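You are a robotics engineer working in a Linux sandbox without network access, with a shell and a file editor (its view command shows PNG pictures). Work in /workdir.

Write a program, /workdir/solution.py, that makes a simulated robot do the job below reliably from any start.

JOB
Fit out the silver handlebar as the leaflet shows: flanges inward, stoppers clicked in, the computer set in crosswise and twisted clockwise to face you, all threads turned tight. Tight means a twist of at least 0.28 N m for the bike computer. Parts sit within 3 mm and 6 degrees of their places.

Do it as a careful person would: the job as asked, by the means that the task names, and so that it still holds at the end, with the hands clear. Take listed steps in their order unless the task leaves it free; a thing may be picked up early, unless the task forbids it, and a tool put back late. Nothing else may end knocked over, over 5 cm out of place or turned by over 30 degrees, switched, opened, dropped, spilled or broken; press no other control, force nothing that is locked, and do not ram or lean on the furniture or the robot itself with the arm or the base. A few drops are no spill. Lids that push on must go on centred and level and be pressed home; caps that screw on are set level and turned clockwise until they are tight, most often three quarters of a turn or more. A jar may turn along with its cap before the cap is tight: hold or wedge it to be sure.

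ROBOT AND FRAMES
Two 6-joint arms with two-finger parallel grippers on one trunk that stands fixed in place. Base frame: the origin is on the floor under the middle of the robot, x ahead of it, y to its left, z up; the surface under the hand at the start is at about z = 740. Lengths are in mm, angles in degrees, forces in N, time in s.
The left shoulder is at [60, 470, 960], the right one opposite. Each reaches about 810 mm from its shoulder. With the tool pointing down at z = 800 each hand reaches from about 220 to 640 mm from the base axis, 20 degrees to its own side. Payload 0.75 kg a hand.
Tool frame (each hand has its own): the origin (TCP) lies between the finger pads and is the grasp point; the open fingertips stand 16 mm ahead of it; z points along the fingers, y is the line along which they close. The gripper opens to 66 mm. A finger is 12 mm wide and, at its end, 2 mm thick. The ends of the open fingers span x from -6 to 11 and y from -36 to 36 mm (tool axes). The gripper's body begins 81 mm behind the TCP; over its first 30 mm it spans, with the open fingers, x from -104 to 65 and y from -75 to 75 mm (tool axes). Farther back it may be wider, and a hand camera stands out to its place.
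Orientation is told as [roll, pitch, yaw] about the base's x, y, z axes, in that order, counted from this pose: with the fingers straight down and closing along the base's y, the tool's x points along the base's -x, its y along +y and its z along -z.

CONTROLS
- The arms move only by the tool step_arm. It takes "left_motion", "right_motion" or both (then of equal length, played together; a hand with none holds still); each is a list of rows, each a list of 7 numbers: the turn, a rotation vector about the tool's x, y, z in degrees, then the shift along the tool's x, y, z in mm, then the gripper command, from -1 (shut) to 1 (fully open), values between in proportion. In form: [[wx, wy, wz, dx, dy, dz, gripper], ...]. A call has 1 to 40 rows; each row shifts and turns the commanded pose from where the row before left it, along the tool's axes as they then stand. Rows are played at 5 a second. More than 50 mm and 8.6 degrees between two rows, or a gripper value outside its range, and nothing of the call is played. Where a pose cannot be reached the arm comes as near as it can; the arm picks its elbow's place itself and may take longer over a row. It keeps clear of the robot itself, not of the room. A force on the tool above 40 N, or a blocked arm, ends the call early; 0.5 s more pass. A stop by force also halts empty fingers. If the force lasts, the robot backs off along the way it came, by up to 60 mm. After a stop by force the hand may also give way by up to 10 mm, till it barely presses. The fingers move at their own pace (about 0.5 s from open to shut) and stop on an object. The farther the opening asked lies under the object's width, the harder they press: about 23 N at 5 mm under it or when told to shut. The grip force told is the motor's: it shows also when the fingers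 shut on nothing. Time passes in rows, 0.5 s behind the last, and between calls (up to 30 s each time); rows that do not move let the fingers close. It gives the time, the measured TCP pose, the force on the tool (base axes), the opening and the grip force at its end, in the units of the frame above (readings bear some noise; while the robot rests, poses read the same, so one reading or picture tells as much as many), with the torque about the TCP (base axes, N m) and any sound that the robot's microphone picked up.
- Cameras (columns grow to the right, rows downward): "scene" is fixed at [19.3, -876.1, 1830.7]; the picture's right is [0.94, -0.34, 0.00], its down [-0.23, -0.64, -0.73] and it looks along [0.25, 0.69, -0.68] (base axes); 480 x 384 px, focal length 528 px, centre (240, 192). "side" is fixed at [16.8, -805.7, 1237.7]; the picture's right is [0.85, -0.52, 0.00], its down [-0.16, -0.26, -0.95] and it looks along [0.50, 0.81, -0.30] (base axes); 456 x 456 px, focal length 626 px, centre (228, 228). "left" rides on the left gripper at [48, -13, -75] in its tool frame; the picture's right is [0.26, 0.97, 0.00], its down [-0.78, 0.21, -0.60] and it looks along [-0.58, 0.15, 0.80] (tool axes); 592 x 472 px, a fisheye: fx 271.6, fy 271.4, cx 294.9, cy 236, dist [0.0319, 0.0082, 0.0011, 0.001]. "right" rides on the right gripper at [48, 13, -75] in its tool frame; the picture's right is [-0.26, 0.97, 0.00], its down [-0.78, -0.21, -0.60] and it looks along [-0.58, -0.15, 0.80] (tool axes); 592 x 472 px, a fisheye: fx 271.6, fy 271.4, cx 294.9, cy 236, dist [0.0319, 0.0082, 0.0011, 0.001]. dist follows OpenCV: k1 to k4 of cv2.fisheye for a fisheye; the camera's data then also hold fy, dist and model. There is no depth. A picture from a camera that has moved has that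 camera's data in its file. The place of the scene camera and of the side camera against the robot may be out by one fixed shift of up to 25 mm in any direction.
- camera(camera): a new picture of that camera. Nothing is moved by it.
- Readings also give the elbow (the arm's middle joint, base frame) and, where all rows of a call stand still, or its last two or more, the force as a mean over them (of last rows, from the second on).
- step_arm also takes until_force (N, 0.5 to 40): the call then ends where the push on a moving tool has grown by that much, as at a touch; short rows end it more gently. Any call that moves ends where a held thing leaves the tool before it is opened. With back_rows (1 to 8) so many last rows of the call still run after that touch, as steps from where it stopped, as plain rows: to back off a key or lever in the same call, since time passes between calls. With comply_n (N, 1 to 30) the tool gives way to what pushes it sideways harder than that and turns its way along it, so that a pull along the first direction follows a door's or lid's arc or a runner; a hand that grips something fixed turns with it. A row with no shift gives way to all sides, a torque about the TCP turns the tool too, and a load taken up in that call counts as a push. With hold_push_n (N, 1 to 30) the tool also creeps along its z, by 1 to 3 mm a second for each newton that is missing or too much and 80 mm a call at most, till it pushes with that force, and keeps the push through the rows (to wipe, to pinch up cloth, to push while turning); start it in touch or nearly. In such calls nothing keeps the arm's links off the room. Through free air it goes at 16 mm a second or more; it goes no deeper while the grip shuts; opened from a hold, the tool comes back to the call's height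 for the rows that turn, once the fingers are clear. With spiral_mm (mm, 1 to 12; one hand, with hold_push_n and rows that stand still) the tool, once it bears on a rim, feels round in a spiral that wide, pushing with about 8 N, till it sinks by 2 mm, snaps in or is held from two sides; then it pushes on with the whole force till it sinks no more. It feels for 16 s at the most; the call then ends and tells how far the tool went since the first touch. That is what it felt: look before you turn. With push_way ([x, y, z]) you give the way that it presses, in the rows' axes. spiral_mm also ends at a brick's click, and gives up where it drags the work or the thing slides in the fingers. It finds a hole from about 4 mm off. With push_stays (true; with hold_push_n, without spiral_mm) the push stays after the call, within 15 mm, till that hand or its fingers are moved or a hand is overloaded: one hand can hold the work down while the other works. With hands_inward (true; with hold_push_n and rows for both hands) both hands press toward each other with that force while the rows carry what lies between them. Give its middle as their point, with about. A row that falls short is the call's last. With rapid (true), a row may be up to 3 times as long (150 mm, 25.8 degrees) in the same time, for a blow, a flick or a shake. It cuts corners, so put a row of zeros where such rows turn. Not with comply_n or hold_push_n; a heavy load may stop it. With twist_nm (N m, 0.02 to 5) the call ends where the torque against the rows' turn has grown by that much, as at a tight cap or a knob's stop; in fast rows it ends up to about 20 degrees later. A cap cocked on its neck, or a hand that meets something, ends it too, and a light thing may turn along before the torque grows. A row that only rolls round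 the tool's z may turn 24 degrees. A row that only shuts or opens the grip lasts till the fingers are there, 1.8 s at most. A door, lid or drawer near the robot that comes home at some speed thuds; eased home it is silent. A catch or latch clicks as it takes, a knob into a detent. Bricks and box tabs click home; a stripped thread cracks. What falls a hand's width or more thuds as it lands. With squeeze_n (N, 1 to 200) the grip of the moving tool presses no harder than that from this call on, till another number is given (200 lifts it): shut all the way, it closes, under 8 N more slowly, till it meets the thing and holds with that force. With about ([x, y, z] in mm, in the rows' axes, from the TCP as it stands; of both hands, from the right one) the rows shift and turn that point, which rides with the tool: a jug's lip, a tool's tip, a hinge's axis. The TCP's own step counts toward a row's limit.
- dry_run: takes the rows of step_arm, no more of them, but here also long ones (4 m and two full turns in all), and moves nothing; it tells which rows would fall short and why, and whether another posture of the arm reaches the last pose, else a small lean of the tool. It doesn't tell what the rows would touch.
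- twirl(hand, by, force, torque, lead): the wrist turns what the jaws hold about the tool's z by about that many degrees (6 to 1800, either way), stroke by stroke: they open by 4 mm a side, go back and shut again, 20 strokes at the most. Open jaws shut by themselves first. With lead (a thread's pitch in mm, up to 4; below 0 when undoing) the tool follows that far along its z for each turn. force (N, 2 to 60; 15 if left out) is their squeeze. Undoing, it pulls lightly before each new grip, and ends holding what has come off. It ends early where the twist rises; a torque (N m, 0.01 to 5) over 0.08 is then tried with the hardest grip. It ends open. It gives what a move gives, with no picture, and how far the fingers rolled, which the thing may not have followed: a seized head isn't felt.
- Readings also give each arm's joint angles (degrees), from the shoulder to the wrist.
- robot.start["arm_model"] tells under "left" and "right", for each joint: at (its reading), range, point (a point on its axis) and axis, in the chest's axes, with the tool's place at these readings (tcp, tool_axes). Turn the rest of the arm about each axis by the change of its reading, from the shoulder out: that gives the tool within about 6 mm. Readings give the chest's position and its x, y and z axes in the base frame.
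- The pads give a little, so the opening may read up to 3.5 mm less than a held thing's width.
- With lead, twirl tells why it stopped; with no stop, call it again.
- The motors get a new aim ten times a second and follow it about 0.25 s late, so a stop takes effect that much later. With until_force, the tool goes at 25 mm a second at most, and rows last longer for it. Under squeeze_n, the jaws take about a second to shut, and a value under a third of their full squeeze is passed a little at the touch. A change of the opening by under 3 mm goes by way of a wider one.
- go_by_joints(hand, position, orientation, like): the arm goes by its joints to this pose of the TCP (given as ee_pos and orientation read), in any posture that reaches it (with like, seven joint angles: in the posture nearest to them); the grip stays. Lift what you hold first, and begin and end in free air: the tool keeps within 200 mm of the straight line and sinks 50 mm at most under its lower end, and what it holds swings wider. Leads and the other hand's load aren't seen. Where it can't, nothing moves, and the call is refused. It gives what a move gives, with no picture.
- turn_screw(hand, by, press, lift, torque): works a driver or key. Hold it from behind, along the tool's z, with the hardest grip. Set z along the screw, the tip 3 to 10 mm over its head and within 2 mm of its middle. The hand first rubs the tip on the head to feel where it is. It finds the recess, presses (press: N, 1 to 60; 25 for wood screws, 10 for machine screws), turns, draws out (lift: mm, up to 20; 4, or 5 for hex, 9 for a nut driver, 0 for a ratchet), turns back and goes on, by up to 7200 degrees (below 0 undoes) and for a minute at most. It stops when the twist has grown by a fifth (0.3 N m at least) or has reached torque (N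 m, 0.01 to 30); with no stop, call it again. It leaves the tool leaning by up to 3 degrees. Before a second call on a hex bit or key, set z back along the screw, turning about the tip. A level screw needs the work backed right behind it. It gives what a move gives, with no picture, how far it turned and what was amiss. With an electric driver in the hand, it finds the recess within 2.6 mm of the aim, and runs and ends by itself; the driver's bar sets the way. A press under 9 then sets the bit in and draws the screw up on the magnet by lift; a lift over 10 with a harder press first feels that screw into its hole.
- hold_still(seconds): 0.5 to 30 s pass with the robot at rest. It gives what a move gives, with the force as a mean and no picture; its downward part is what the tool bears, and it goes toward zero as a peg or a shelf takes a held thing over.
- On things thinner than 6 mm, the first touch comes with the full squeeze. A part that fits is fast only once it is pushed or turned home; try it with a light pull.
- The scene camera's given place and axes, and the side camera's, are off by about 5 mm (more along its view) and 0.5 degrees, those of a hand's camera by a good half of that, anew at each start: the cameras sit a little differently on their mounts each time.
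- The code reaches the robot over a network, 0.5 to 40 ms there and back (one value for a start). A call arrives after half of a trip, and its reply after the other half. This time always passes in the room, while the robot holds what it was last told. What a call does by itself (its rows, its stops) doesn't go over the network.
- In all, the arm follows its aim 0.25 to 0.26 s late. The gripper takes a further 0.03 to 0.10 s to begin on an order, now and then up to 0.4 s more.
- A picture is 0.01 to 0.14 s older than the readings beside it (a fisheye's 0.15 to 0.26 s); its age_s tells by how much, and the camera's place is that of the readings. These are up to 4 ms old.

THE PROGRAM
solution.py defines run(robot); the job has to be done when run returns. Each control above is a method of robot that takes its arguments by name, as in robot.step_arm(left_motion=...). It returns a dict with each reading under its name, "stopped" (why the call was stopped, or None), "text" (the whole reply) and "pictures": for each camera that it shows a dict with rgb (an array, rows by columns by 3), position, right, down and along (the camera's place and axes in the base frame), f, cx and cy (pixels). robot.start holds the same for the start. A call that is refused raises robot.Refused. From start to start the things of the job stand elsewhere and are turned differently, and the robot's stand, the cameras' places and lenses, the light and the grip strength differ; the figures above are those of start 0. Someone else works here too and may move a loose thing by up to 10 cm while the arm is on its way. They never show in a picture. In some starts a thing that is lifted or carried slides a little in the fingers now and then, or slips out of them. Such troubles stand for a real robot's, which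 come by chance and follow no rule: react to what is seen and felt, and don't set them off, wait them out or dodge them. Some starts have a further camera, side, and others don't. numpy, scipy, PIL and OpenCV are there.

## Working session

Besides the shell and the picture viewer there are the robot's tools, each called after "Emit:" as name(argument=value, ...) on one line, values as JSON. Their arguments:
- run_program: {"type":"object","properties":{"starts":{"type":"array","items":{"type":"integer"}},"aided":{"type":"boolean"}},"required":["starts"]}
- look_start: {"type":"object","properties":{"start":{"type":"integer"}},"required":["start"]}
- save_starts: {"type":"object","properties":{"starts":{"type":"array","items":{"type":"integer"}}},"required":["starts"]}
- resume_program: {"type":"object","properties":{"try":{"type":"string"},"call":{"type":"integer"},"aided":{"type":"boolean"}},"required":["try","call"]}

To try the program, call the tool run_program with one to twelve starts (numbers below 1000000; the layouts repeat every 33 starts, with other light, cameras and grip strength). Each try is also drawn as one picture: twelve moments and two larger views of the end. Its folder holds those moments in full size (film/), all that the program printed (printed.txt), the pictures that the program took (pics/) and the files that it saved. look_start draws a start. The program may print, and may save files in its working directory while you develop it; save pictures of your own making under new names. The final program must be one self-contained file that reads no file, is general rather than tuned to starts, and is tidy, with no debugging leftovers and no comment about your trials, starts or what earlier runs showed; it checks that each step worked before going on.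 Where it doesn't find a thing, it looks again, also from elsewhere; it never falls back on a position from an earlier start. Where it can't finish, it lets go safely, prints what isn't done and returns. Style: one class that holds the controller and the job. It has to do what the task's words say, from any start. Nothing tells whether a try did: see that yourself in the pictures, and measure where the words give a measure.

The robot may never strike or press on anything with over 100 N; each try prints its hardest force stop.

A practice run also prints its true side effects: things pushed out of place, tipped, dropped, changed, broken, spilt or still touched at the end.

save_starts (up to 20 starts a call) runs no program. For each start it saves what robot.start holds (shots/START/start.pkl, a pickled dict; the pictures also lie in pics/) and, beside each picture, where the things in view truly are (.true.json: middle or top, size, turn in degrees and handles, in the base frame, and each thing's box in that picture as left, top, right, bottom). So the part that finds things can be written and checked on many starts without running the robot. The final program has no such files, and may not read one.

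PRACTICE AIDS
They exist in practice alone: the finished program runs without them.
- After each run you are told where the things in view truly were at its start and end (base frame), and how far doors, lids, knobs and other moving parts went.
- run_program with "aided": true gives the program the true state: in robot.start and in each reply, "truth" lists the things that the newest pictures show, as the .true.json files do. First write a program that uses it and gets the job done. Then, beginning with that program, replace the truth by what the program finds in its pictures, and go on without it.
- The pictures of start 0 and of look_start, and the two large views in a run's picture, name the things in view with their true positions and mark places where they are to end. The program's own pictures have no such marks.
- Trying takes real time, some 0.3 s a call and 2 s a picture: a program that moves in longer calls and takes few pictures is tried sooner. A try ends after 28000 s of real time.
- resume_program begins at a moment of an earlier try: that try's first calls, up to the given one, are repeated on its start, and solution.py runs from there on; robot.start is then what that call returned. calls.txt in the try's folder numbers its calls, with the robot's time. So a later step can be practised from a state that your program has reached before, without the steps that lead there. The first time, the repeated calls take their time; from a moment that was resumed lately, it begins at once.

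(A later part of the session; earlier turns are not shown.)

```bash
cd /workdir && cat src/40_plan.py; cat src/e22.py; cat t51.py; cat t52.py
```

```text
    # ------------------------------------------------------------------ planning

    def obstacles(self, skip=None):
        """The table first, then all else that is in the way, but for one part."""
        lying = [part for part in self.parts if part is not skip and part["pose"] is not None]
        return self.fixtures + [b for part in lying for b in blocks_of(part["solid"], part["pose"])]

    def leeway(self, hand, q):
        """By how many degrees the arm stays clear of its limits and of a straight elbow or wrist."""
        motors = q - self.offset[hand]
        room = np.minimum(motors - self.limits[hand][0], self.limits[hand][1] - motors).min(-1) - 4 * DEG
        return np.min([room, q[..., 2] - 13 * DEG, q[..., 4] - 15 * DEG, 140 * DEG - np.abs(q[..., 3])], axis=0) / DEG

    def gaps(self, hand, q, width, blocks, load=None):
        """For sets of joint angles: the room round the fingertips with their load, and round the rest of the arm."""
        elbow, wrist, T, _ = self.chain(hand, q)
        fingers = np.vstack([(FINGER_BALLS + [0, width / 2, 0, 0]) * [1, side, 1, 1] for side in (-1, 1)])
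        front = fingers[:, 2] > -20
        tips = fingers[front] if load is None else np.vstack([fingers[front], load])
        balls = np.vstack([tips, fingers[~front], HAND_BALLS])
        points = balls[:, :3] @ np.swapaxes(T[..., :3, :3], -1, -2) + T[..., None, :3, 3]
        forearm = wrist[..., None, :] + np.linspace(0.15, 1, 6)[:, None] * (elbow - wrist)[..., None, :]
        room = distances(blocks, np.concatenate([points, forearm], -2)) - np.r_[balls[:, 3], np.full(6, 38)]
        return room[..., :len(tips)].min(-1), room[..., len(tips):].min(-1)

    def room(self, hand, q, blocks):
        """For sets of joint angles: the least room round the arm, with its fingers and its load as they are now."""
        part = self.held[hand]
        load = None if part is None else balls_of(part["solid"], part["in_hand"])
        return np.minimum(*self.gaps(hand, q, max(self.opening[hand], self.reply[hand + "_width"]), blocks, load))

    def detours(self, hand, start, goal):
        """Joint angles by which a way round might lead: back from both ends, and high between them."""
        ends = self.pose(hand, np.array([start, goal]))
        vias = [shifted(T, by) for T in ends for d in (25, 60, 120, 200)
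                for by in (d * EZ, -d * T[:3, 2], d * (EZ - EX) / 1.4, -d * EX)]
        for share in self.chance.uniform(-0.1, 1.1, 60):
            T = self.pose(hand, start + share * (goal - start))
            place = *(T[:2, 3] + self.chance.normal((-30, 0), 50)), self.chance.uniform(880, 1060)
            vias.append(frame(turn(self.chance.normal(0, 0.15, 3)) @ T[:3, :3], place))
        vias = self.joints(hand, np.array(vias))
        return vias[self.leeway(hand, vias) > 0]

    def route(self, hand, goal):
        """A joint path to the goal that keeps clear of everything known, slower where it is tight; or None."""
        start, blocks = self.true_q(hand), self.obstacles()
        nodes, way = np.array([start, goal]), [0, 1]
        ends, ends_room = self.pose(hand, nodes), self.room(hand, nodes, blocks)

        def passable(a, b):
            q = np.array([a] + self.spaced(hand, [a, b], 14, 5))
            away = np.linalg.norm(self.pose(hand, q)[:, None, :3, 3] - ends[:, :3, 3], axis=-1)
            return (self.room(hand, q, blocks) > np.minimum(25, (ends_room - 1.5 + 0.15 * away).min(1))).all()

        if not passable(start, goal):
            vias = self.detours(hand, start, goal)
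            nodes = np.vstack([nodes, vias[self.room(hand, vias, blocks) > min(25, ends_room.min())]])
            cost = np.linalg.norm((nodes[:, None] - nodes) * [5, 5, 4, 1.5, 2, 1], axis=-1) + 0.3
            passed = set()
            while True:
                length, before = dijkstra(cost, indices=1, return_predecessors=True)
                if np.isinf(length[0]):
                    return None
                way = [0]
                while way[-1] != 1:
                    way.append(before[way[-1]])
                for i, j in zip(way[:-1], way[1:]):
                    if (i, j) not in passed and not passable(nodes[i], nodes[j]):
                        cost[i, j] = cost[j, i] = np.inf
                        break
                    passed.add((i, j))
                else:
                    break
        path = np.array([start] + self.spaced(hand, nodes[way], 5, 1.1))
        rows = np.r_[0, np.cumsum(1 / np.clip(self.room(hand, path[1:], blocks) / 7, 2, 6.5))]
        at = np.linspace(0, rows[-1], int(np.ceil(rows[-1])) + 1)[1:]
        return np.stack([np.interp(at, rows, angles) for angles in path.T], -1)

    def back_out(self, hand):
        """Moves the hand a little way out of a tight place, to where it has the most room."""
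        T = self.tool(hand)
        ways = unit([-T[:3, 2], EZ - T[:3, 2], EZ, -EX])
        q = self.joints(hand, frame(p=ways[:, None] * np.array([[10], [20], [30], [40]])) @ T)
        merit = np.where(self.leeway(hand, q) > -8, np.minimum(self.room(hand, q, self.obstacles()), 15), -50).sum(1)
        self.slide(hand, shifted(T, 40 * ways[merit.argmax()]), 5, free=False)

    def travel(self, hand, T):
        """Takes the tool to T through free air."""
        goal = self.joints(hand, T)
        if self.leeway(hand, goal) < -2:
            raise RuntimeError(f"the {hand} hand cannot reach its goal")
        path = self.route(hand, goal)
        if path is None:
            self.back_out(hand)
            path = self.route(hand, goal)
        if path is None:
            raise RuntimeError(f"the {hand} hand finds no free way")
        if self.follow({hand: path}) or np.abs(goal - self.true_q(hand)).max() > 6 * DEG:
            raise RuntimeError(f"the {hand} hand was stopped on its way")

    def strain(self, hand, q):
        """The cost of working near the arm's limits."""
        leeway = self.leeway(hand, q)
        return np.where(leeway > 0, (np.maximum(20 - leeway, 0) / 10) ** 2, np.inf)

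    @staticmethod
    def crowding(tips, body):
        """The cost of passing with only so much room round the fingertips and round the arm."""
        cost = 0.6 * np.maximum(4 - tips, 0) ** 2 + (np.maximum(20 - body, 0) / 4) ** 2
        return np.where((tips > -1) & (body > 2), cost, np.inf)

    def grasp_costs(self, hand, part, tools, prices, margin=0.0):
        """What it costs to take the part with each of these tool poses, and the way in and the opening for each.

        Poses that cannot come within the margin of the best are not looked into.
        """
        shape = tools.shape[:-2]
        tools, prices = tools.reshape(-1, 4, 4), np.broadcast_to(prices, shape).ravel()
        costs, entries = np.full(len(tools), np.inf), np.zeros((len(tools), 4))
        queue = np.flatnonzero((tools[:, 2, 2] < -0.25) & (prices < np.inf))
        least = prices[queue] + self.strain(hand, self.joints(hand, tools[queue]))
        queue, least = queue[np.argsort(least)], np.sort(least)
        blocks, across = np.array(self.obstacles(part)), part["solid"]["across"]
        for first in range(0, len(queue), 40):
            if least[first] >= costs.min() + margin:
                break
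            some = queue[first:first + 40]
            shut, body = self.gaps(hand, self.joints(hand, tools[some]), across - 2, blocks)
            possible = self.crowding(shut, body) < np.inf
            some, shut = some[possible], shut[possible]
            for upward, slack, price in ((0, 16, 0), (0, 9, 2), (1, 16, 0.5), (1, 9, 2.5)) if len(some) else ():
                ways = upward * EZ - (1 - upward) * tools[some, :3, 2]
                offsets = ways[:, None] * np.array([[0], [12], [28], [48], [70]])
                q = self.joints(hand, frame(p=offsets) @ tools[some, None])
                tips, body = (gap.min(1) for gap in self.gaps(hand, q, across + slack, blocks))
                cost = prices[some] + price + self.strain(hand, q).max(1) + self.crowding(np.minimum(tips, shut), body)
                cheaper = cost < costs[some]
                costs[some[cheaper]] = cost[cheaper]
                entries[some[cheaper]] = np.c_[ways, np.full(len(some), across + slack)][cheaper]
        return costs.reshape(shape), entries.reshape(shape + (4,))

    def threading(self, hand, in_hand, stations):
        """The best way to carry a part, held like that, along the bar: its cost and its tool pose at the bar's end."""
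        rolls = np.arange(-48, 49, 8.0)
        upright = inverse(axis_frame(in_hand[:3, 3], in_hand[:3, 2], -EZ))
        at_end = self.ends[hand] @ frame(about(2, rolls * DEG)) @ upright
        q = self.joints(hand, frame(p=np.outer(stations, self.ends[hand][:3, 2])) @ at_end[:, None])
        tips, body = (gap.min(1) for gap in self.gaps(hand, q, RELEASE, self.fixtures))
        leeway = self.leeway(hand, q).min(1)
        cost = (rolls / 30) ** 2 + self.crowding(tips, body + 4) + (np.maximum(30 - leeway, 0) / 10) ** 2
        cost[leeway < 0] = np.inf
        return cost.min(), at_end[cost.argmin()]

    def mounting(self, hand, solid, in_hand, seat):
        """Like threading, all the way to the seat; also the station reached, for a collar may stop short of it."""
        ways = []
        for goal, price in ((seat, 0), (20, 15)) if solid is COLLAR and seat > 20 else ((seat, 0),):
            cost, T = self.threading(hand, in_hand, np.linspace(-solid["tubes"][-1][1] - 25, goal, 3))
            ways.append((cost + price, T, goal))
        return min(ways, key=lambda way: way[0])

    @staticmethod
    def holds(solid, anyhow):
        """Ways to hold the part, as the tool's pose in its frame with a price; anyhow adds some that only carry it."""
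        if solid is COMPUTER:
            return [(clasping(flip, lean, along, roll, 6 - 0.4 * abs(roll)),
                     (along / 20) ** 2 + abs(roll) / 2 + max(lean - 40, 0) / 5)
                    for flip in (0, 180) for lean in (-45, -38, -30, -20, 0, 20, 28, 36, 43, 49)
                    for along in (-24, -12, 0, 12, 24) for roll in (0, -10, 10)]
        if solid is GRIP:
            ways = [(along, pitch, depth, ((along - 30) / 28) ** 2 + (pitch / 25) ** 2 + (depth - 3) / 4)
                    for along in (-25, 0, 18, 32) for pitch in (-20, 0, 20, 40) for depth in (3, 7, 10, 12.5)
                    if along < 32 or pitch >= 0]
        elif solid is COLLAR:
            ways = [(-1, pitch, depth, ((pitch - 10) / 25) ** 2 + ((depth - 3) / 4) ** 2)
                    for pitch in (-45, -20, 0, 12, 28, 45, 60, 70) for depth in (3, 5, 7, 10, 12.5)]
        else:
            ways = [(along, pitch, depth, ((pitch - 45) / 25) ** 2 + abs(depth - 7) / 4 + price)
                    for pitch in (-20, 0, 12, 28, 45, 60) for depth in (3, 7, 10)
                    for along, price in ((max(flush(pitch, depth), -6), 0), (0, 6))]
        if anyhow:
            ways += [(along, pitch, depth, 30) for along in ((-45, 0, 45) if solid is GRIP else (-1,))
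                     for pitch in (-45, -33, 20, 38, 52) for depth in (3, 7, 10, 12.5)]
        return [(holding(np.eye(4), along, 0, pitch, depth), price) for along, pitch, depth, price in ways]

    def grasps(self, solid, price_of, anyhow=False):
        """Tool poses in the part's frame with their prices, to which price_of adds what each hold costs later on."""
        holds = self.holds(solid, anyhow)
        turns = frame(about(2, np.arange(0, 360, 360 if solid is COMPUTER else 6) * DEG))
        turns = np.vstack([turns, frame(about(1, np.pi)) @ turns]) if solid is COLLAR else turns
        prices = [price + price_of(inverse(hold)) for hold, price in holds]
        return np.vstack([turns @ hold for hold, _ in holds]), np.repeat(prices, len(turns))

    def plan_pick(self, part, uses):
        """The best way to take the part where it lies; uses holds the grasps of each hand that may take it."""
        plans = []
        for hand, (grasps, prices) in uses.items():
            tools = part["pose"] @ grasps
            costs, entries = self.grasp_costs(hand, part, tools, prices + 8 * tools[:, 2, 1] ** 2)
            k = costs.argmin()
            plans.append({"cost": costs[k], "hand": hand, "grasp": grasps[k], "entry": entries[k]})
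        return min(plans, key=lambda plan: plan["cost"])

    def free_places(self, part, pose):
        """Poses on clear spots of the table in which the part could lie as it does in this pose."""
        solid, R = part["solid"], pose[:3, :3]
        height = max(outer * np.hypot(*R[2, :2]) - z * R[2, 2] for *ends, _, outer in solid["tubes"] for z in ends)
        spots = np.array([(*(self.stand[:2, 3] + (x, y)), TABLE + 12)
                          for x in range(-300, -80, 30) for y in range(-385, 386, 35)])
        size = np.linalg.norm(balls_of(solid, np.eye(4))[:, :3], axis=1).max()
        spots = spots[distances(self.obstacles(part)[1:], spots) > size + 18]
        yaws = np.arange(0, 360, 15 if solid is COMPUTER else 360 if abs(R[2, 2]) > 0.9 else 45) * DEG
        return (frame(p=spots[:, None] + (height - 12) * EZ) @ frame(about(2, yaws) @ R)).reshape(-1, 4, 4)

    def plan_relay(self, part, uses):
        """The best way to move the part to where it can be taken for its use; at worst to the table's middle."""
        places = self.free_places(part, part["pose"])
        carries = []
        for hand in HANDS:
            grasps, prices = self.grasps(part["solid"], lambda in_hand: 0, anyhow=True)
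            tools = part["pose"] @ grasps
            costs, entries = self.grasp_costs(hand, part, tools, prices + 8 * tools[:, 2, 1] ** 2, 8)
            good = np.argsort(costs)[:np.isfinite(costs).sum()]
            for k in good[np.unique(np.geomspace(1, len(good), 14).astype(int)) - 1] if len(good) else ():
                carries.append((hand, grasps[k], costs[k], entries[k]))
        if not carries or not len(places):
            return {"cost": np.inf}
        carrying = np.min([cost + self.strain(hand, self.joints(hand, places @ grasp))
                           for hand, grasp, cost, _ in carries], axis=0)
        onward = 60 + np.linalg.norm(places[:, :2, 3] - (320, 0), axis=1) / 5
        for hand, (grasps, prices) in uses.items():
            good = np.flatnonzero(prices < prices.min() + 4)
            good = good[::len(good) // 40 + 1]
            costs = self.grasp_costs(hand, part, places[:, None] @ grasps[good], prices[good] + carrying[:, None], 4)[0]
            onward = np.fmin(onward, costs.min(1, initial=np.inf) - np.nan_to_num(carrying, posinf=0))
        plans = []
        for hand, grasp, cost, entry in carries:
            costs, exits = self.grasp_costs(hand, part, places @ grasp, cost + onward)
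            k = costs.argmin()
            plans.append({"cost": costs[k], "hand": hand, "grasp": grasp, "entry": entry,
                          "place": places[k], "exit": exits[k]})
        return min(plans, key=lambda plan: plan["cost"])
import builtins, traceback, sys
def print(*a,**k):
    with open('dbg.txt','a') as f: builtins.print(*a,file=f,**k)
    if a and str(a[0]).startswith(('Trouble','Giving','Not done','!')): builtins.print(*a[:3],**k)
class D2(Dev):
    def follow(s,paths,free=True):
        s.lastpaths=paths; return super().follow(paths,free)
    def play(s,aims):
        s.lastaims=aims; return super().play(aims)
    def nudge(s,part,pose,plan):
        print('! nudge',plan); return super().nudge(part,pose,plan)
def run(robot):
    j=D2(robot)
    try:
        j.get_bearings(); j.mark('found')
        part=next(p for p in j.parts if p['solid'] is COMPUTER); j.set_in(part)
    except Exception as e: print('! CRASH',repr(e)[:150],traceback.extract_tb(e.__traceback__)[-1].name); print(j.reply['text'])
    finally: j.mark('end')
from t48 import *
def tw(run,hand=None):
    j=relink(load(run,False)); H=j.hist; print(run)
    for k in range(len(H)-1):
        for h in HANDS:
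            r=H[k][0]; T=j.pose(h,H[k][2][h]+j.offset[h])
            if 40<r[h+'_width']<48 and H[k-1][0][h+'_width']>60 and np.linalg.norm(T[:3,3]-j.stand[:3,3])<50:
                T0=j.pose(h,H[k-1][2][h]+j.offset[h]); C0=j.in_socket(h,90); g=inverse(T0)@C0
                for m in range(k-1,k+4):
                    r=H[m][0]; T=j.pose(h,H[m][2][h]+j.offset[h]); L=inverse(j.in_socket(h,0))@T@g
                    print(' ',h[0],'yaw %.1f'%(np.arctan2(L[1,0],L[0,0])/DEG),'pos',L[:3,3].round(1),'tilt',(L[:2,2]/DEG).round(1),'F',r[h+'_force'],'M',r[h+'_wrist_torque'],'w',r[h+'_width'],[l[:60] for l in r['text'].split('\n') if 'heard' in l])
                return j
j=tw('063_start24'); tw('050_start112')
p=j.plan_twist(-6); print(p['hand'],p['highest'],p['cost'])
for x in (568,618,668):
    out=[]
    for y in (-115,-65,-15,35,85,135):
        d=np.r_[np.array([x,y])-j.stand[:2,3],0]; S=shifted(j.stand,d); k=relink(load('063_start24',False)) if 0 else j
        old=j.stand,j.sockets,j.fixtures,j.parts
        j.stand=S; j.sockets={h:S for h in HANDS}; j.fixtures=ROOM+stand_blocks(S); j.parts=[]
        p=j.plan_twist(-6); s=f"y{y}: {p['hand'][0]}{p['highest']:.0f}"
        if p['highest']>64:
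            n=j.plan_nudge(None,j.in_socket(p['hand'],90),68-16-90,115); s+=f" nudge {n['hand'][0]} {n['cost']:.1f} by {n.get('by',0):.0f} pinch {j.plan_twist(56)['cost']:.1f}"
        out.append(s); j.stand,j.sockets,j.fixtures,j.parts=old
    print(x,' | '.join(out))
from t48 import *
j=relink(load('066_start13',False,'end')); h='right'; path=np.array(j.lastpaths[h]); aims=np.array(j.lastaims[h]); print(len(path),len(aims))
B=np.array(j.obstacles()); names=['table','platform']+['stand%d'%k for k in range(len(j.stand_blocks))]+['leaflet']+['nb']*4+['rest']*8
for p in j.parts: names+=[p['solid']['name']]*len(p['solid']['tubes'])
def rep(q,tag):
    e,w,T,_=j.chain(h,q); balls=np.vstack([FINGER_BALLS,FINGER_BALLS*[1,-1,1,1],HAND_BALLS]); P=apply(T,balls[:,:3])
    D=np.array([distances([b],P)-balls[:,3] for b in B]); o=np.argsort(D.min(1))[:3]
    print(tag,T[:3,3].round(),np.round(q/DEG),[(names[k],round(float(D[k].min()),1),balls[D[k].argmin(),:3].tolist()) for k in o])
for k in range(28,len(path),2): rep(path[k],k+1)
rep(path[-1],'goal'); rep(j.true_q(h),'now')
```

```bash
cd /workdir && cat src/10_arm.py src/70_job.py src/06_room.py; sed -n 1,58p src/05_shapes.py
```

```text
class HandlebarJob:
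    """The controller of both arms, and the job.

    A part is a dict: its solid and its pose, and while they apply its pose in the hand and the seat it is put on.
    A view is a dict too: a hand camera's picture with the state of the arm, and what was worked out from it.
    """

    # The soft joints: the aim's lead that friction takes, N mm per radian, and the give under three weights.
    FRICTION = np.array([0.24, 0.14, 0.19, 0.1, 0.08, 0.25]) * DEG
    STIFFNESS = np.array([80, 150, 150, 70, 85, 11]) * 1000.0
    WEIGHT_GIVE = np.array([[0, 1.6, 0, 0, 0, 0], [0, 0.55, 2.0, 0, 0, 0], [0, 1.4, 0, 9.0, 4.7, 60]]) * DEG / 1000

    # How far out the joints' zeros, a camera's place on its hand and the pose of a single view are likely to be.
    ZERO_SPREAD = np.array([1, 0.6, 0.6, 2.5, 2.5, 2.5]) * DEG
    EYE_SPREAD = np.r_[4, 4, 5, np.full(3, 0.3 * DEG)]
    VIEW_SPREAD = np.r_[np.full(3, 0.4), np.full(3, 0.06 * DEG)]

    def __init__(self, robot):
        self.robot = robot
        self.troubles = (RuntimeError, ValueError, IndexError, cv2.error, robot.Refused)
        self.reply, self.clicked, self.upset = robot.start, False, False
        self.shoulder, self.limits, self.q, self.aim = {}, {}, {}, {}
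        self.offset, self.eye, self.lens, self.cast = {}, {}, {}, {}
        self.opening = dict.fromkeys(HANDS, OPEN)
        self.stand, self.sockets, self.ends, self.stand_blocks = None, {}, {}, ROOM
        self.fixed, self.fixtures, self.rests = ROOM, ROOM, []
        self.parts, self.held = [], dict.fromkeys(HANDS)
        self.chance = np.random.default_rng(0)
        for hand in HANDS:
            self.learn_arm(hand)

    # ------------------------------------------------------------------ kinematics

    def learn_arm(self, hand):
        """Takes the arm's measures and limits, and its camera's place, lens and colour cast, from the start."""
        start = self.robot.start
        model = start["arm_model"][hand]
        point = np.array(model["point"])
        self.shoulder[hand] = point[1] + start["chest position"]
        self.links = np.linalg.norm([point[3] - point[1], point[5] - point[3], model["tcp"] - point[5]], axis=1)
        self.offset[hand] = np.zeros(6)
        self.q[hand] = self.joints(hand, self.reading(hand))
        self.anchor(hand)
        used = [0, 1, 3, 4, 5, 6]
        zero = (self.q[hand] - np.array(model["at"])[used] * DEG) * [0, 1, 1, 0, 0, 0]
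        self.limits[hand] = (np.array(model["range"])[used] * DEG).T + zero
        picture = start["pictures"][hand]
        self.lens[hand] = {k: np.array(picture[k], float) for k in ("f", "fy", "cx", "cy", "dist")}
        camera = axis_frame(picture["position"], picture["along"], picture["down"])
        self.eye[hand] = inverse(self.reading(hand)) @ camera
        colours, tints = self.tints(self.view(hand, picture))
        self.cast[hand] = np.median(tints[(colours[:, 1] > 30) & (colours.max(1) < 250)], axis=0)

    def reading(self, hand):
        """The tool's pose as the motors tell it."""
        R = Rotation.from_euler("xyz", self.reply[hand + "_orientation"], degrees=True).as_matrix()
        return frame(R @ about(1, np.pi), self.reply[hand + "_ee_pos"])

    def chain(self, hand, q):
        """Elbow, wrist, tool pose and joint axes for one or many sets of joint angles."""
        q = np.asarray(q, float)
        waist = about(2, q[..., 0])
        upper = waist @ about(1, q[..., 1])
        fore = upper @ about(1, q[..., 2])
        rolled = fore @ about(2, q[..., 3])
        R = rolled @ about(1, q[..., 4]) @ about(2, q[..., 5])
        elbow = self.shoulder[hand] + self.links[0] * upper[..., 2]
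        wrist = elbow + self.links[1] * fore[..., 2]
        axes = np.stack([waist[..., 2], waist[..., 1], waist[..., 1], fore[..., 2], rolled[..., 1], R[..., 2]], -2)
        return elbow, wrist, frame(R, wrist + self.links[2] * R[..., 2]), axes

    def pose(self, hand, q):
        """The tool's pose for one or many sets of joint angles."""
        return self.chain(hand, q)[2]

    def jacobian(self, hand, q):
        """How the tool shifts and turns with each joint."""
        elbow, wrist, T, axes = self.chain(hand, q)
        pivots = np.array([self.shoulder[hand]] * 2 + [elbow] + [wrist] * 3)
        return np.vstack([np.cross(axes, T[:3, 3] - pivots).T, axes.T])

    def joints(self, hand, T):
        """Joint angles for one or many tool poses; out of reach, the elbow's angle is zero."""
        a, b, c = self.links
        w = T[..., :3, 3] - c * T[..., :3, 2] - self.shoulder[hand]
        reach = np.linalg.norm(w, axis=-1)
        waist = np.arctan2(w[..., 1], w[..., 0])
        bend = np.arccos(np.clip((reach ** 2 - a * a - b * b) / (2 * a * b), -1, 1))
        lift = np.arccos(w[..., 2] / reach) - np.arctan2(b * np.sin(bend), a + b * np.cos(bend))
        R = np.swapaxes(about(2, waist) @ about(1, lift + bend), -1, -2) @ T[..., :3, :3]
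        return np.stack([waist, lift, bend, np.arctan2(R[..., 1, 2], R[..., 0, 2]),
                         np.arccos(np.clip(R[..., 2, 2], -1, 1)), np.arctan2(R[..., 2, 1], -R[..., 2, 0])], -1)

    def true_q(self, hand):
        """The joints' angles, cleared of their zero errors."""
        return self.q[hand] + self.offset[hand]

    def tool(self, hand):
        """Where the tool truly is, by the calibrated model."""
        return self.pose(hand, self.true_q(hand))

    def carried(self, hand):
        """The held part's pose."""
        return self.tool(hand) @ self.held[hand]["in_hand"]

    # ------------------------------------------------------------------ motion

    def take(self, reply):
        """Keeps the readings of a reply, and listens for a stopper that snaps in or pops out."""
        self.reply = reply
        for hand in HANDS:
            self.q[hand] = self.joints(hand, self.reading(hand))
        for line in reply["text"].splitlines():
            if "heard" in line and ("snap" in line or "pop" in line):
                self.clicked = line.rfind("snap") > line.rfind("pop")

    def check_loads(self):
        """Raises if a held part has left the fingers."""
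        for hand, part in self.held.items():
            if part is not None and self.reply[hand + "_width"] < part["solid"]["across"] / 2:
                part["pose"], self.held[hand] = self.carried(hand) if "seat" in part else None, None
                self.fingers(hand, part["solid"]["across"] + 14)
                raise RuntimeError(f"the {part['solid']['name']} slipped out of the {hand} hand")

    def play(self, aims):
        """Commands each hand through its list of motor angles, a row for each; tells why it stopped."""
        count = max(len(path) for path in aims.values())
        for first in range(0, count, 40):
            motion = {}
            for hand, path in aims.items():
                rows, before = [], self.pose(hand, self.aim[hand])
                for k in range(first, min(first + 40, count)):
                    self.aim[hand] = np.array(path[min(k, len(path) - 1)], float)
                    after = self.pose(hand, self.aim[hand])
                    step = inverse(before) @ after
                    row = np.r_[turn_of(step[:3, :3]) / DEG, step[:3, 3], 2 * self.opening[hand] / OPEN - 1]
                    rows.append([round(float(v), 5) for v in row])
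                    before = after
                motion[hand + "_motion"] = rows
            self.take(self.robot.step_arm(**motion))
            for hand in aims if self.reply["stopped"] else ():
                self.anchor(hand)
            self.check_loads()
            if self.reply["stopped"]:
                break
        return self.reply["stopped"]

    def spaced(self, hand, waypoints, step=35.0, turn_step=8.0):
        """A path through waypoints in joint space, in rows of at most these mm and degrees."""
        path = []
        for a, b in zip(waypoints[:-1], waypoints[1:]):
            T = self.pose(hand, np.linspace(a, b, 9))
            mm = np.linalg.norm(np.diff(T[:, :3, 3], axis=0), axis=1).max()
            angle = np.linalg.norm(turn_of(np.swapaxes(T[:-1, :3, :3], 1, 2) @ T[1:, :3, :3]), axis=1).max()
            count = int(np.ceil(8 * max(mm / step, max(angle, np.abs(b - a).max() / 8) / DEG / turn_step, 1e-6)))
            path += list(np.linspace(a, b, count + 1)[1:])
        return path

    def sag(self, hand, q):
        """By how much the motors' aim has to lie past q to bear the arm's weight."""
        elbow, wrist, T, axes = self.chain(hand, q)
        pivots = np.stack([0 * elbow + self.shoulder[hand]] * 2 + [elbow] + [wrist] * 3, -2)
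        weights = (elbow, wrist, wrist + T[..., :3, :3] @ [-10, 0, 100])
        levers = (np.cross(axes, at[..., None, :] - pivots)[..., 2] for at in weights)
        return sum(give * lever for give, lever in zip(self.WEIGHT_GIVE, levers))

    def anchor(self, hand):
        """After a call that has moved the motors' aim by itself, takes that aim to lie where the arm is."""
        self.aim[hand] = self.q[hand] + self.sag(hand, self.q[hand])

    def follow(self, paths, free=True):
        """Takes the hands along paths of true joint angles, aiming past each row by the joints' sag and friction.

        After a move through free air, what the arm has missed its goal by corrects the model of its aim.
        """
        aims, due = {}, {}
        for hand, path in paths.items():
            path = np.array(path) - self.offset[hand]
            rows, due[hand] = [self.aim[hand]], self.q[hand]
            for q, sag in zip(path, self.sag(hand, path)):
                friction = self.FRICTION + np.abs(sag) / 2
                middle = q + friction * np.tanh((q - due[hand]) / (0.05 * DEG))
                due[hand] = np.clip(due[hand], middle - friction, middle + friction)
                rows.append(middle + sag)
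            aims[hand] = self.spaced(hand, rows, 48, 8.4)
        stopped = self.play(aims)
        for hand in paths if free and not stopped else ():
            miss = self.q[hand] - due[hand]
            self.aim[hand] = self.aim[hand] + miss * np.clip(np.abs(miss) / (0.8 * DEG), 0.3, 1)
        return stopped

    def line(self, hand, T, step=10.0, turn_step=4.0):
        """The joint path of a straight move of the tool to T."""
        start = self.tool(hand)
        x = difference(T, start)
        count = int(np.ceil(max(np.linalg.norm(x[:3]) / step, np.linalg.norm(x[3:]) / DEG / turn_step, 1e-6)))
        poses = np.array([nudged(start, x * k / count) for k in range(1, count + 1)])
        return np.unwrap(np.vstack([self.true_q(hand), self.joints(hand, poses)]), axis=0)[1:]

    def slide(self, hand, T, step=10.0, free=True):
        """Moves the tool straight to T; tells why it stopped."""
        return self.follow({hand: self.line(hand, T, step)}, free)

    def settle(self, hand, T, within=0.6, tries=6):
        """Corrects the pose in free air until the tool is at T."""
        for _ in range(tries):
            miss = difference(T, self.tool(hand))
            if np.linalg.norm(miss[:3]) < within and np.linalg.norm(miss[3:]) < within * DEG:
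                break
            self.slide(hand, T)

    def loaded(self, hand, T, force, at):
        """The joint angles to aim at for a tool, held back at T, to bear at that point with this force and no other."""
        q = self.joints(hand, T)
        return q + self.jacobian(hand, q).T @ np.r_[force, np.cross(at - T[:3, 3], force)] / self.STIFFNESS

    def press(self, hand, T, force, at):
        """Builds up this force at that point, with the tool held back at T."""
        self.follow({hand: [self.loaded(hand, T, force * share, at) for share in np.linspace(0, 1, 5)]}, free=False)

    def relax(self, hand):
        """Takes the load off the arm where it stands."""
        self.slide(hand, self.tool(hand), free=False)

    def fingers(self, hand, opening):
        """Opens or shuts the fingers; gives the width they end at."""
        self.opening[hand] = opening
        self.play({hand: [self.aim[hand]] * 3})
        return self.reply[hand + "_width"]

    # ------------------------------------------------------------------ pictures

    def view(self, hand, picture):
        """A picture of the hand's camera together with the state of the arm."""
        return {"hand": hand, "rgb": np.array(picture["rgb"], np.uint8), "q": self.q[hand].copy(),
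                "width": float(self.reply[hand + "_width"]), "lens": self.lens[hand], "fix": np.zeros(6)}

    def look(self, hand, rested=False):
        """A new view from the hand, once it has come to rest."""
        if not rested:
            self.play({hand: [self.aim[hand]]})
        return self.view(hand, self.robot.camera(camera=hand)["pictures"][hand])

    def camera(self, view):
        """The calibrated pose of the camera that took this view."""
        hand = view["hand"]
        return nudged(self.pose(hand, view["q"] + self.offset[hand]) @ self.eye[hand], view["fix"])


    # ------------------------------------------------------------------ the job

    def free_hands(self):
        """Lets go of what the hands hold, on the bar or the mount where it is, else on the table, and parks them."""
        for hand in HANDS:
            part = self.held[hand]
            if part is not None and "seat" not in part:
                self.lay_aside(hand)
            elif part is not None:
                self.relax(hand)
                part["pose"], self.held[hand] = self.carried(hand), None
                self.fingers(hand, part["solid"]["across"] + 14)
                self.slide(hand, drawn_back(self.tool(hand), 40))
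        for hand in HANDS:
            self.park(hand)

    def abandon(self, hand):
        """The last resort: lowers the held part as far as there is room under it, and lets it go there."""
        path = self.line(hand, shifted(self.tool(hand), (TABLE - self.carried(hand)[2, 3]) * EZ), 4)
        clear = (self.room(hand, path, self.obstacles()) > -1) & (self.leeway(hand, path) > -4)
        self.held[hand] = None
        self.follow({hand: [self.true_q(hand), *path[np.minimum.accumulate(clear)]]}, free=False)
        self.fingers(hand, OPEN)
        self.slide(hand, drawn_up(self.tool(hand), 50))

    def persist(self, step, *arguments):
        """Carries out a step; after a mishap it looks over the table again and tries anew. Tells whether it worked."""
        for attempt in range(ATTEMPTS):
            try:
                if self.upset:
                    self.free_hands()
                    self.take_stock(self.survey(SURVEY, SHIFTS[attempt % len(SHIFTS)]))
                self.upset = True
                step(*arguments)
                self.upset = False
                return True
            except self.troubles as trouble:
                print(f"Trouble: {trouble}.")
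        return False

    def run(self):
        """Does the job. A step that fails for good ends its own side of the bar, but not the rest."""
        chains = [[(f"the {hand} {name}", self.fit_part, hand, solid, seat) for name, solid, seat in SEATS]
                  for hand in HANDS]
        chains.append([("the computer", self.fit_computer)])
        try:
            self.get_bearings()
            for steps in chains:
                while steps and self.persist(*steps[0][1:]):
                    print(f"Fitted {steps.pop(0)[0]}.")
                    self.mark("step%d" % (9 - sum(map(len, chains))))
            self.free_hands()
        except self.troubles as trouble:
            print(f"Giving up: {trouble}.")
        for hand in HANDS:
            if self.held[hand] is not None:
                with suppress(*self.troubles):
                    self.abandon(hand)
        if any(chains):
            print(f"Not done: {', '.join(step[0] for steps in chains for step in steps)}.")
def block(T, half, radius=0.0):
    """An obstacle: a box around T whose outline in T's x and y is widened by the radius."""
    return np.r_[inverse(T)[:3].ravel(), half, radius]


def rod(a, b, radius):
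    """A round obstacle from a to b."""
    a, b = np.asarray(a, float), np.asarray(b, float)
    return block(axis_frame((a + b) / 2, b - a, (0.3, 0.5, 0.8)), (0, 0, np.linalg.norm(b - a) / 2), radius)


def blocks_of(solid, T):
    """The obstacles that a solid at T makes."""
    return [block(T @ frame(p=(start + end) / 2 * EZ), (*solid.get("core", (0, 0)), (end - start) / 2), outer)
            for start, end, _, outer in solid["tubes"]]


def from_corner(a, b):
    """The signed distance from the corner in which a and b are both below zero."""
    return np.sqrt(np.maximum(a, 0) ** 2 + np.maximum(b, 0) ** 2) + np.minimum(np.maximum(a, b), 0)


def distances(blocks, points):
    """From each point to the nearest obstacle; below zero inside it."""
    blocks = np.asarray(blocks, np.float32)
    flat = points.reshape(-1, 3).astype(np.float32)
    gaps = []
    for some in np.array_split(flat, len(flat) // 400 + 1):
        x, y, z = (np.abs(blocks[:, 4 * k:4 * k + 3] @ some.T + blocks[:, 4 * k + 3, None]) - blocks[:, 12 + k, None]
                   for k in range(3))
        gaps.append(from_corner(from_corner(x, y) - blocks[:, 15, None], z).min(0))
    return np.concatenate(gaps).reshape(points.shape[:-1])


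def balls_of(solid, T):
    """Balls (x, y, z, radius) that stand in for a carried solid."""
    x, y = solid.get("core", (0, 0))
    ring = np.unique([(i * x, j * y) for i in (-1, 0, 1) for j in (-1, 1)], axis=0)
    balls = []
    for start, end, _, outer in solid["tubes"]:
        radius = min(outer, max((end - start) / 2, 4))
        spokes = about(2, np.arange(8) * np.pi / 4)[:, :2, 0] * (outer - radius) if outer > radius + 1 else [(0, 0)]
        middle = (start + end) / 2
        for z in np.linspace(min(start + radius, middle), max(end - radius, middle), int((end - start) / 14) + 1):
            balls += [(*(apply(T, (*(c + s), z))), radius) for c in ring for s in spokes]
    return np.array(balls)


# The table, and the robot's own platform.
ROOM = [block(frame(p=(500, 0, TABLE - 100)), (1000, 2000, 100)), block(frame(p=(-300, 0, TABLE)), (482, 2000, 103))]

# The hand as balls (x, y, z, radius) in the tool frame; a finger's y counts outward from its pad.
FINGER_BALLS = np.array([(x, y, z, r) for xs, y, z, r in (
    ((-0.5, 8), 1.2, 13.5, 1.5), ((-1, 8.5), 2.3, 8.5, 2.5), ((-1.5, 9), 3.3, 3, 3.4), ((-2, 10), 5, -4, 4.6),
    ((-2, 11), 7.5, -13, 6.5), ((-2, 12), 11, -27, 9), ((-5, 18), 13, -47, 12), ((-3, 14), 15, -64, 13)) for x in xs])
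HAND_BALLS = np.array([(x, y, -86, 12) for x in (-26, 10) for y in (-44, -22, 0, 22, 44)]
                      + [(x, y, z, 7) for x in (-31, -8, 15) for y in (-69, -58, 58, 69) for z in (-82, -90)]
                      + [(50, y, -80, 16) for y in (-13, 13)]
                      + [(40, 0, -105, 24), (0, 0, -115, 33), (0, 0, -148, 34), (0, 0, -195, 40)]
                      + [(x, y, -115, 21) for x in (-92, -65, -38) for y in (-15, 15)])


def bar_end(side):
    """An end of the bar in the stand's frame: z points inward along it, y up."""
    return axis_frame((-104, side * 358, -16.3), (np.sin(6 * DEG), -side * np.cos(6 * DEG), 0), EZ)


def stand_blocks(S):
    """The stand with the bar and its levers; S lies in the middle of the computer mount's top."""
    rods = [((-135, 0, -140), (-135, 0, 12), 21), ((-135, 0, -15), (-58, 0, -15), 19),
            ((-80, -23, -15), (-80, 23, -15), 23), ((-80, -38, -15), (-80, -24, -15), 21),
            ((-62, -31, -11), (-28, -28, -11), 7), ((-32, -29, -11), (-10, -8, -11), 7),
            ((0, 0, -14), (0, 0, 0), 18), ((-80, -75, -15), (-80, 75, -15), 16)]
    left = [((-80, 70, -15), (-80, 125, -15), 14), ((-80, 120, -15), (-105, 358, -15), 11.5),
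            ((-89, 208, -15), (-91, 225, -15), 16), ((-88, 216, -17), (-50, 216, -27), 11),
            ((-55, 163, -25), (-52, 228, -27), 13), ((-48, 220, -30), (-43, 306, -47), 7)]
    for side in (-1, 1):
        rods += [(np.multiply(a, (1, side, 1)), np.multiply(b, (1, side, 1)), radius) for a, b, radius in left]
    foot = block(S @ frame(p=(-135, 0, -140)), (52, 62, 8))
    return [rod(apply(S, a), apply(S, b), radius) for a, b, radius in rods] + [foot]


def rest_blocks(G):
    """The rest that bears a grip at G (z toward the flange, y up): board, two rails and a cup."""
    return [block(G @ frame(p=(0, -26, -37)), (30, 6, 150)),
            rod(apply(G, (0, -20, -171)), apply(G, (0, 1, -171)), 14),
            *(block(G @ frame(p=(x, -16, -9)), (1.5, 4.5, 118)) for x in (-10, 10))]


# A solid is a stack of tubes (from, to, inner radius, outer radius) along its own z; a core widens it to a rounded box.
# From afar it shows as a patch (colour, radius). Its postures are (tilt of z, turn from the patch's long axis, height).
COLLAR = {"name": "collar", "across": 30, "colour": "blue", "patch": ("blue", 5),
          "tubes": [(-4.35, 4.35, 11.8, 14.65), (-4.0, 4.0, 11.4, 14.95)],
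          "postures": [(90, 90, 32), (180, 0, 4.5), (180, 0, 18)]
          + [(90, yaw, height) for yaw in (90, 55, 125, 20, 160) for height in (30, 15)]}
GRIP = {"name": "grip", "across": 30, "colour": "orange", "patch": ("orange", 16),
        "tubes": [(-56.8, 53.6, 11.4, 15.0), (53.6, 56.8, 11.4, 18.7)],
        "postures": [(90, yaw, height) for height in (32, 17) for yaw in (0, 180)]}
STOPPER = {"name": "stopper", "across": 30, "colour": "dark", "patch": ("dark", 7),
           "tubes": [(-4.9, -3.0, 0.0, 13.2), (-3.0, 3.0, 0.0, 14.7), (3.0, 19.5, 0.0, 8.5), (19.5, 22.1, 0.0, 6.8)],
           "postures": [(180, 0, 22), (180, 0, 31)] + [(112, yaw, 14) for yaw in range(0, 360, 45)]}
COMPUTER = {"name": "computer", "across": 46, "patch": ("display", 12),
            "tubes": [(-20.0, 0.0, 0.0, 7.0)], "core": (28.0, 16.0),
            "marks": [{"colour": colour, "tubes": [(-0.1, 0.0, 0.0, 0.3)], "core": core, "middle": (x, 0, 0)}
                      for colour, core, x in (("green", (25.6, 17.6), 2.9), ("orange", (1.7, 8.2), -29.0))],
            "postures": [(0, yaw + flip, 20) for yaw in (0, 25, -25, 60, -60, 90) for flip in (0, 180)]}
MOUNT = {"name": "mount", "colour": "blue", "patch": ("blue", 12),
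         "tubes": [(-3.6, -1.8, 12.6, 18.8), (-5.0, -0.4, 14.0, 17.35)], "postures": [(0, 0, 140)]}
BUTTED_COLLAR = dict(COLLAR, tubes=[(-4.35, 4.35, 14.3, 14.8)], shaft=14.2)
STOPPER_HEAD = dict(STOPPER, tubes=STOPPER["tubes"][:2])
BAR_END = {"name": "bar", "colour": "metal", "tubes": [(0.0, 125.0, 0.0, 11.1)], "open": 125.0}

# The parts, and how many there are of each.
STOCK = ((GRIP, 2), (COLLAR, 4), (STOPPER, 2), (COMPUTER, 1))

# What goes on each end of the bar, in order, and how far in from the end it is seated.
SEATS = (("inner collar", COLLAR, 128.7), ("grip", GRIP, 67.5), ("outer collar", COLLAR, 6.2),
         ("stopper", STOPPER, -4.4))

# Stages of starting a part on the bar: its tilt, its front's place (aside, up, in), the push in and the push down.
HOOKING = ((10, 0, 2.5, -5, 0, 0), (10, 0, 2.5, 0, 0, 0), (10, 0, 2.5, 0.3, 2, 0), (10, 0, 0, 2, 2.5, 2),
           (5, 0, 0, 4, 2.5, 1.2), (0, 0, 0, 6, 2.5, 0))
PLUGGING = ((0, 0, 0, -5, 0, 0), (0, 0, 0, 0, 0, 0), (0, 0, 0, 2, 2.5, 0), (0, 1.7, 1.7, 2, 3, 0),
            (0, -1.7, 1.7, 2, 3, 0), (0, -1.7, -1.7, 2, 3, 0), (0, 1.7, -1.7, 2, 3, 0), (0, 0, 0, 4, 3.5, 0))

# When the computer is set in: how high its top stands over the mount's, its yaw, and how far from that yaw it may
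# come to lie, since its stop is a quarter turn on from there.
SET_IN = 16.1
CROSSWISE = 90.0
ASKEW = 5.5

# From this yaw down the mount holds the computer, so that a pinch can no longer lift it out.
CAUGHT = 80.0

# Half a turn of the computer about the middle of its display.
END_FOR_END = frame(about(2, np.pi), (5.8, 0, 0))

# The finger as convex pieces: x, distance outward from the pad, z.
FINGER = [[(x, y, 15) for x in (-2, 9.5) for y in (0, 2)]
          + [(x, y, z) for x, z in ((-17, -58), (24, -46)) for y in (2, 23)],
          [(x, y, z) for x, z in ((22, -45), (30, -50), (31, -58), (22, -70), (-11, -70), (-17, -58))
           for y in (2.3, 24)]]

# Points on the edges of the shut fingers, the middle of their leading edge first.
SHUT_FINGERS = np.array([(x, y * (2 + 0.29 * up), 15 - up) for up in range(30)
                         for x in (-2 - 0.2 * up, 9.5 + 0.24 * up) for y in (0, -1, 1)])
```

```bash
cd /workdir && sed -n 1,141p src/00_head.py; cat t48.py | head -30
```

```text
"""Fits out the handlebar: collar, grip, collar and stopper on each side, then the computer.

The arms are calibrated from their own cameras' overlapping pictures, things are measured by laying their outlines
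on these pictures, and each step is checked by sight, sound or torque. Poses are 4 x 4 matrices, in mm.
"""
from contextlib import suppress

import cv2
import numpy as np
from scipy.ndimage import gaussian_filter, gaussian_filter1d, label, maximum_filter, maximum_filter1d, minimum_filter1d
from scipy.sparse.csgraph import dijkstra
from scipy.spatial.transform import Rotation
from scipy.special import softmax

HANDS = ("right", "left")
SIDE = {"right": -1.0, "left": 1.0}
EX, EY, EZ = np.eye(3)
DEG = np.pi / 180
TABLE = 740.0
ATTEMPTS = 5

# Openings of the fingers: all the way, and enough to pass round a part on the bar.
OPEN = 66.0
RELEASE = 43.0

# Poses of the left hand, which the right one mirrors: position, yaw and lean.
SURVEY = [((330, 300, 1040), 0, 0), ((400, 170, 990), 0, -15), ((420, 200, 1000), 60, 0), ((430, 400, 950), 90, 0),
          ((430, 420, 930), 90, 30), ((330, 380, 900), 30, 10), ((330, 200, 940), 0, 25), ((320, 230, 930), -60, 0),
          ((380, 250, 980), -100, -15), ((280, 160, 960), 0, -10)]
OUTSKIRTS = [((450, 380, 990), 0, 30), ((470, 500, 980), 10, 30), ((430, 540, 1000), 45, 15)]
PARKED = ((300, 490, 1040), 0, 0)

# A repeated survey is shifted by these, to see the table from elsewhere.
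SHIFTS = ((0, 0, 0), (-25, -30, 30), (-10, 35, 50))

# How far from an outline its edges are sought, round by round, for a close guess and for a rough one.
CLOSE = (4, 2.5, 1.5, 1, 0.7)
ROUGH = (8, 6) + CLOSE


def unit(v):
    v = np.asarray(v, float)
    return v / (np.linalg.norm(v, axis=-1, keepdims=True) + 1e-12)


def turn(v):
    """Rotation matrices of rotation vectors."""
    return Rotation.from_rotvec(np.array(v, float)).as_matrix()


def turn_of(R):
    """Rotation vectors of rotation matrices."""
    return Rotation.from_matrix(np.array(R, float)).as_rotvec()


def about(axis, angle):
    """Rotation matrices about the coordinate axis 0, 1 or 2."""
    angle = np.asarray(angle, float)
    R = np.zeros(angle.shape + (3, 3))
    i, j = (axis + 1) % 3, (axis + 2) % 3
    R[..., axis, axis] = 1
    R[..., i, i] = R[..., j, j] = np.cos(angle)
    R[..., j, i] = np.sin(angle)
    R[..., i, j] = -np.sin(angle)
    return R


def frame(R=np.eye(3), p=(0, 0, 0)):
    """Poses made of rotations and positions."""
    R, p = np.asarray(R, float), np.asarray(p, float)
    T = np.zeros(np.broadcast_shapes(R.shape[:-2], p.shape[:-1]) + (4, 4))
    T[..., :3, :3], T[..., :3, 3], T[..., 3, 3] = R, p, 1
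    return T


def axis_frame(p, z, y):
    """The frame at p with this z axis and its y axis as near as can be to y."""
    z = unit(z)
    x = unit(np.cross(y, z))
    return frame(np.stack([x, np.cross(z, x), z], -1), p)


def inverse(T):
    return np.linalg.inv(T)


def apply(T, points):
    return np.asarray(points, float) @ T[:3, :3].T + T[:3, 3]


def shifted(T, by):
    return frame(p=by) @ T


def nudged(T, x):
    """T shifted by x[:3] and turned about its own origin by x[3:], both in the outer axes."""
    return frame(turn(x[3:6]) @ T[:3, :3], T[:3, 3] + x[:3])


def difference(A, B):
    """The nudge that takes B to A."""
    return np.r_[A[:3, 3] - B[:3, 3], turn_of(A[:3, :3] @ B[:3, :3].T)]


def downward(p, yaw=0.0, lean=0.0):
    """A tool pose: fingers down, leant away from the camera's side, then turned about the vertical."""
    return frame(about(2, yaw * DEG) @ about(1, np.pi - lean * DEG), p)


def mirrored(hand, position, yaw, lean):
    """A downward pose that is given for the left hand, as this hand takes it."""
    return downward(np.multiply(position, (1, SIDE[hand], 1)), -SIDE[hand] * yaw, lean)


def drawn_back(T, distance):
    """The tool pose that lies so far back from T along the fingers."""
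    return T @ frame(p=-distance * EZ)


def drawn_up(T, distance):
    """The tool pose that lies so far from T, midway between straight up and back along the fingers."""
    return shifted(T, distance * unit(EZ - T[:3, 2]))


def holding(part, along=0.0, roll=0.0, pitch=0.0, depth=3.0):
    """The tool pose whose pads lie across the part's z axis, with the camera on the side that this axis points to."""
    across = np.array([[0, -1, 0], [0, 0, -1], [1, 0, 0]])
    return part @ frame(about(2, roll * DEG) @ across @ about(1, pitch * DEG), along * EZ) @ frame(p=(-3.5, 0, -depth))


def flush(pitch, depth):
    """Where along a collar or a stopper's head the pads lie when no finger stands out ahead of it."""
    sin, cos = np.sin(pitch * DEG), np.cos(pitch * DEG)
    return 4.3 - max(6 * cos + (15 - depth) * sin, (11.5 - 0.24 * depth) * cos - 8 * sin)


def clasping(flip, lean, along, roll=0.0, depth=6.0):
    """The tool pose, in the computer's frame, whose pads lie on its long sides."""
    return frame(about(0, roll * DEG), (along, 0, -depth)) @ downward((0, 0, 0), flip, lean) @ frame(p=(-3.5, 0, -6))


from util import *
FakeRobot.Refused=Exception
NAMES={'lock collar':COLLAR,'flanged grip':GRIP,'bar end stopper':STOPPER,'bike computer':COMPUTER}
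def things(j):
    out={}
    for L in [v['truth'] for v in j.views[j.first:]]+[j.last]:
        for t in L or []:
            if t['name'] in NAMES and not any(n==t['name'] and np.linalg.norm(np.subtract(c,t['centre']))<8 for n,c in out): out[(t['name'],tuple(t['centre']))]=t
    return list(out.values())
def ev(run):
    j=relink(load(run,False)); th=things(j); V=[dict(v) for v in j.views[j.first:]]
    j.fixed=j.fixed[:-4]; j.survey=lambda *a: V[20:]; j.parts=[]; t0=time.time(); j.take_stock(V[:20]); dt=time.time()-t0; L=[f'{run} stand {j.stand[:2,3].round()} {dt:.0f}s']
    used=set()
    for t in th:
        S=NAMES[t['name']]; c=np.array(t['centre'],float); rel=(c[:2]-j.stand[:2,3]).round()
        cand=[(np.linalg.norm((p['pose'][:3,3]-c)[:2]),k) for k,p in enumerate(j.parts) if p['solid'] is S]
        d,k=min(cand,default=(999,None)); s=f"  {S['name']:8s} rel {rel} z {c[2]:.0f} tilt {t['tilt']:.0f}"
        if d<14:
            used.add(k); p=j.parts[k]; hand='left' if c[1]>j.stand[1,3] else 'right'
            if S is not COMPUTER:
                seat={'collar':6.2,'grip':67.5,'stopper':-4.4}[S['name']]
                uses={hand:j.grasps(S,lambda h: j.mounting(hand,S,h,seat)[0])}
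                a=j.plan_pick(p,uses)['cost']; b=j.plan_relay(p,uses)['cost'] if a>40 else np.nan
                s+=f' found {d:.0f} pick {a:.0f} relay {b:.0f}'+(' STUCK' if np.isinf(a) and np.isinf(b) else '')
            else: s+=' found'
        else: s+=' MISSING'
        L.append(s)
    for k,p in enumerate(j.parts):
        if k not in used: L.append(f"  FALSE {p['solid']['name']} rel {(p['pose'][:2,3]-j.stand[:2,3]).round()} z {p['pose'][2,3]:.0f}")
    return '\n'.join(L)
```

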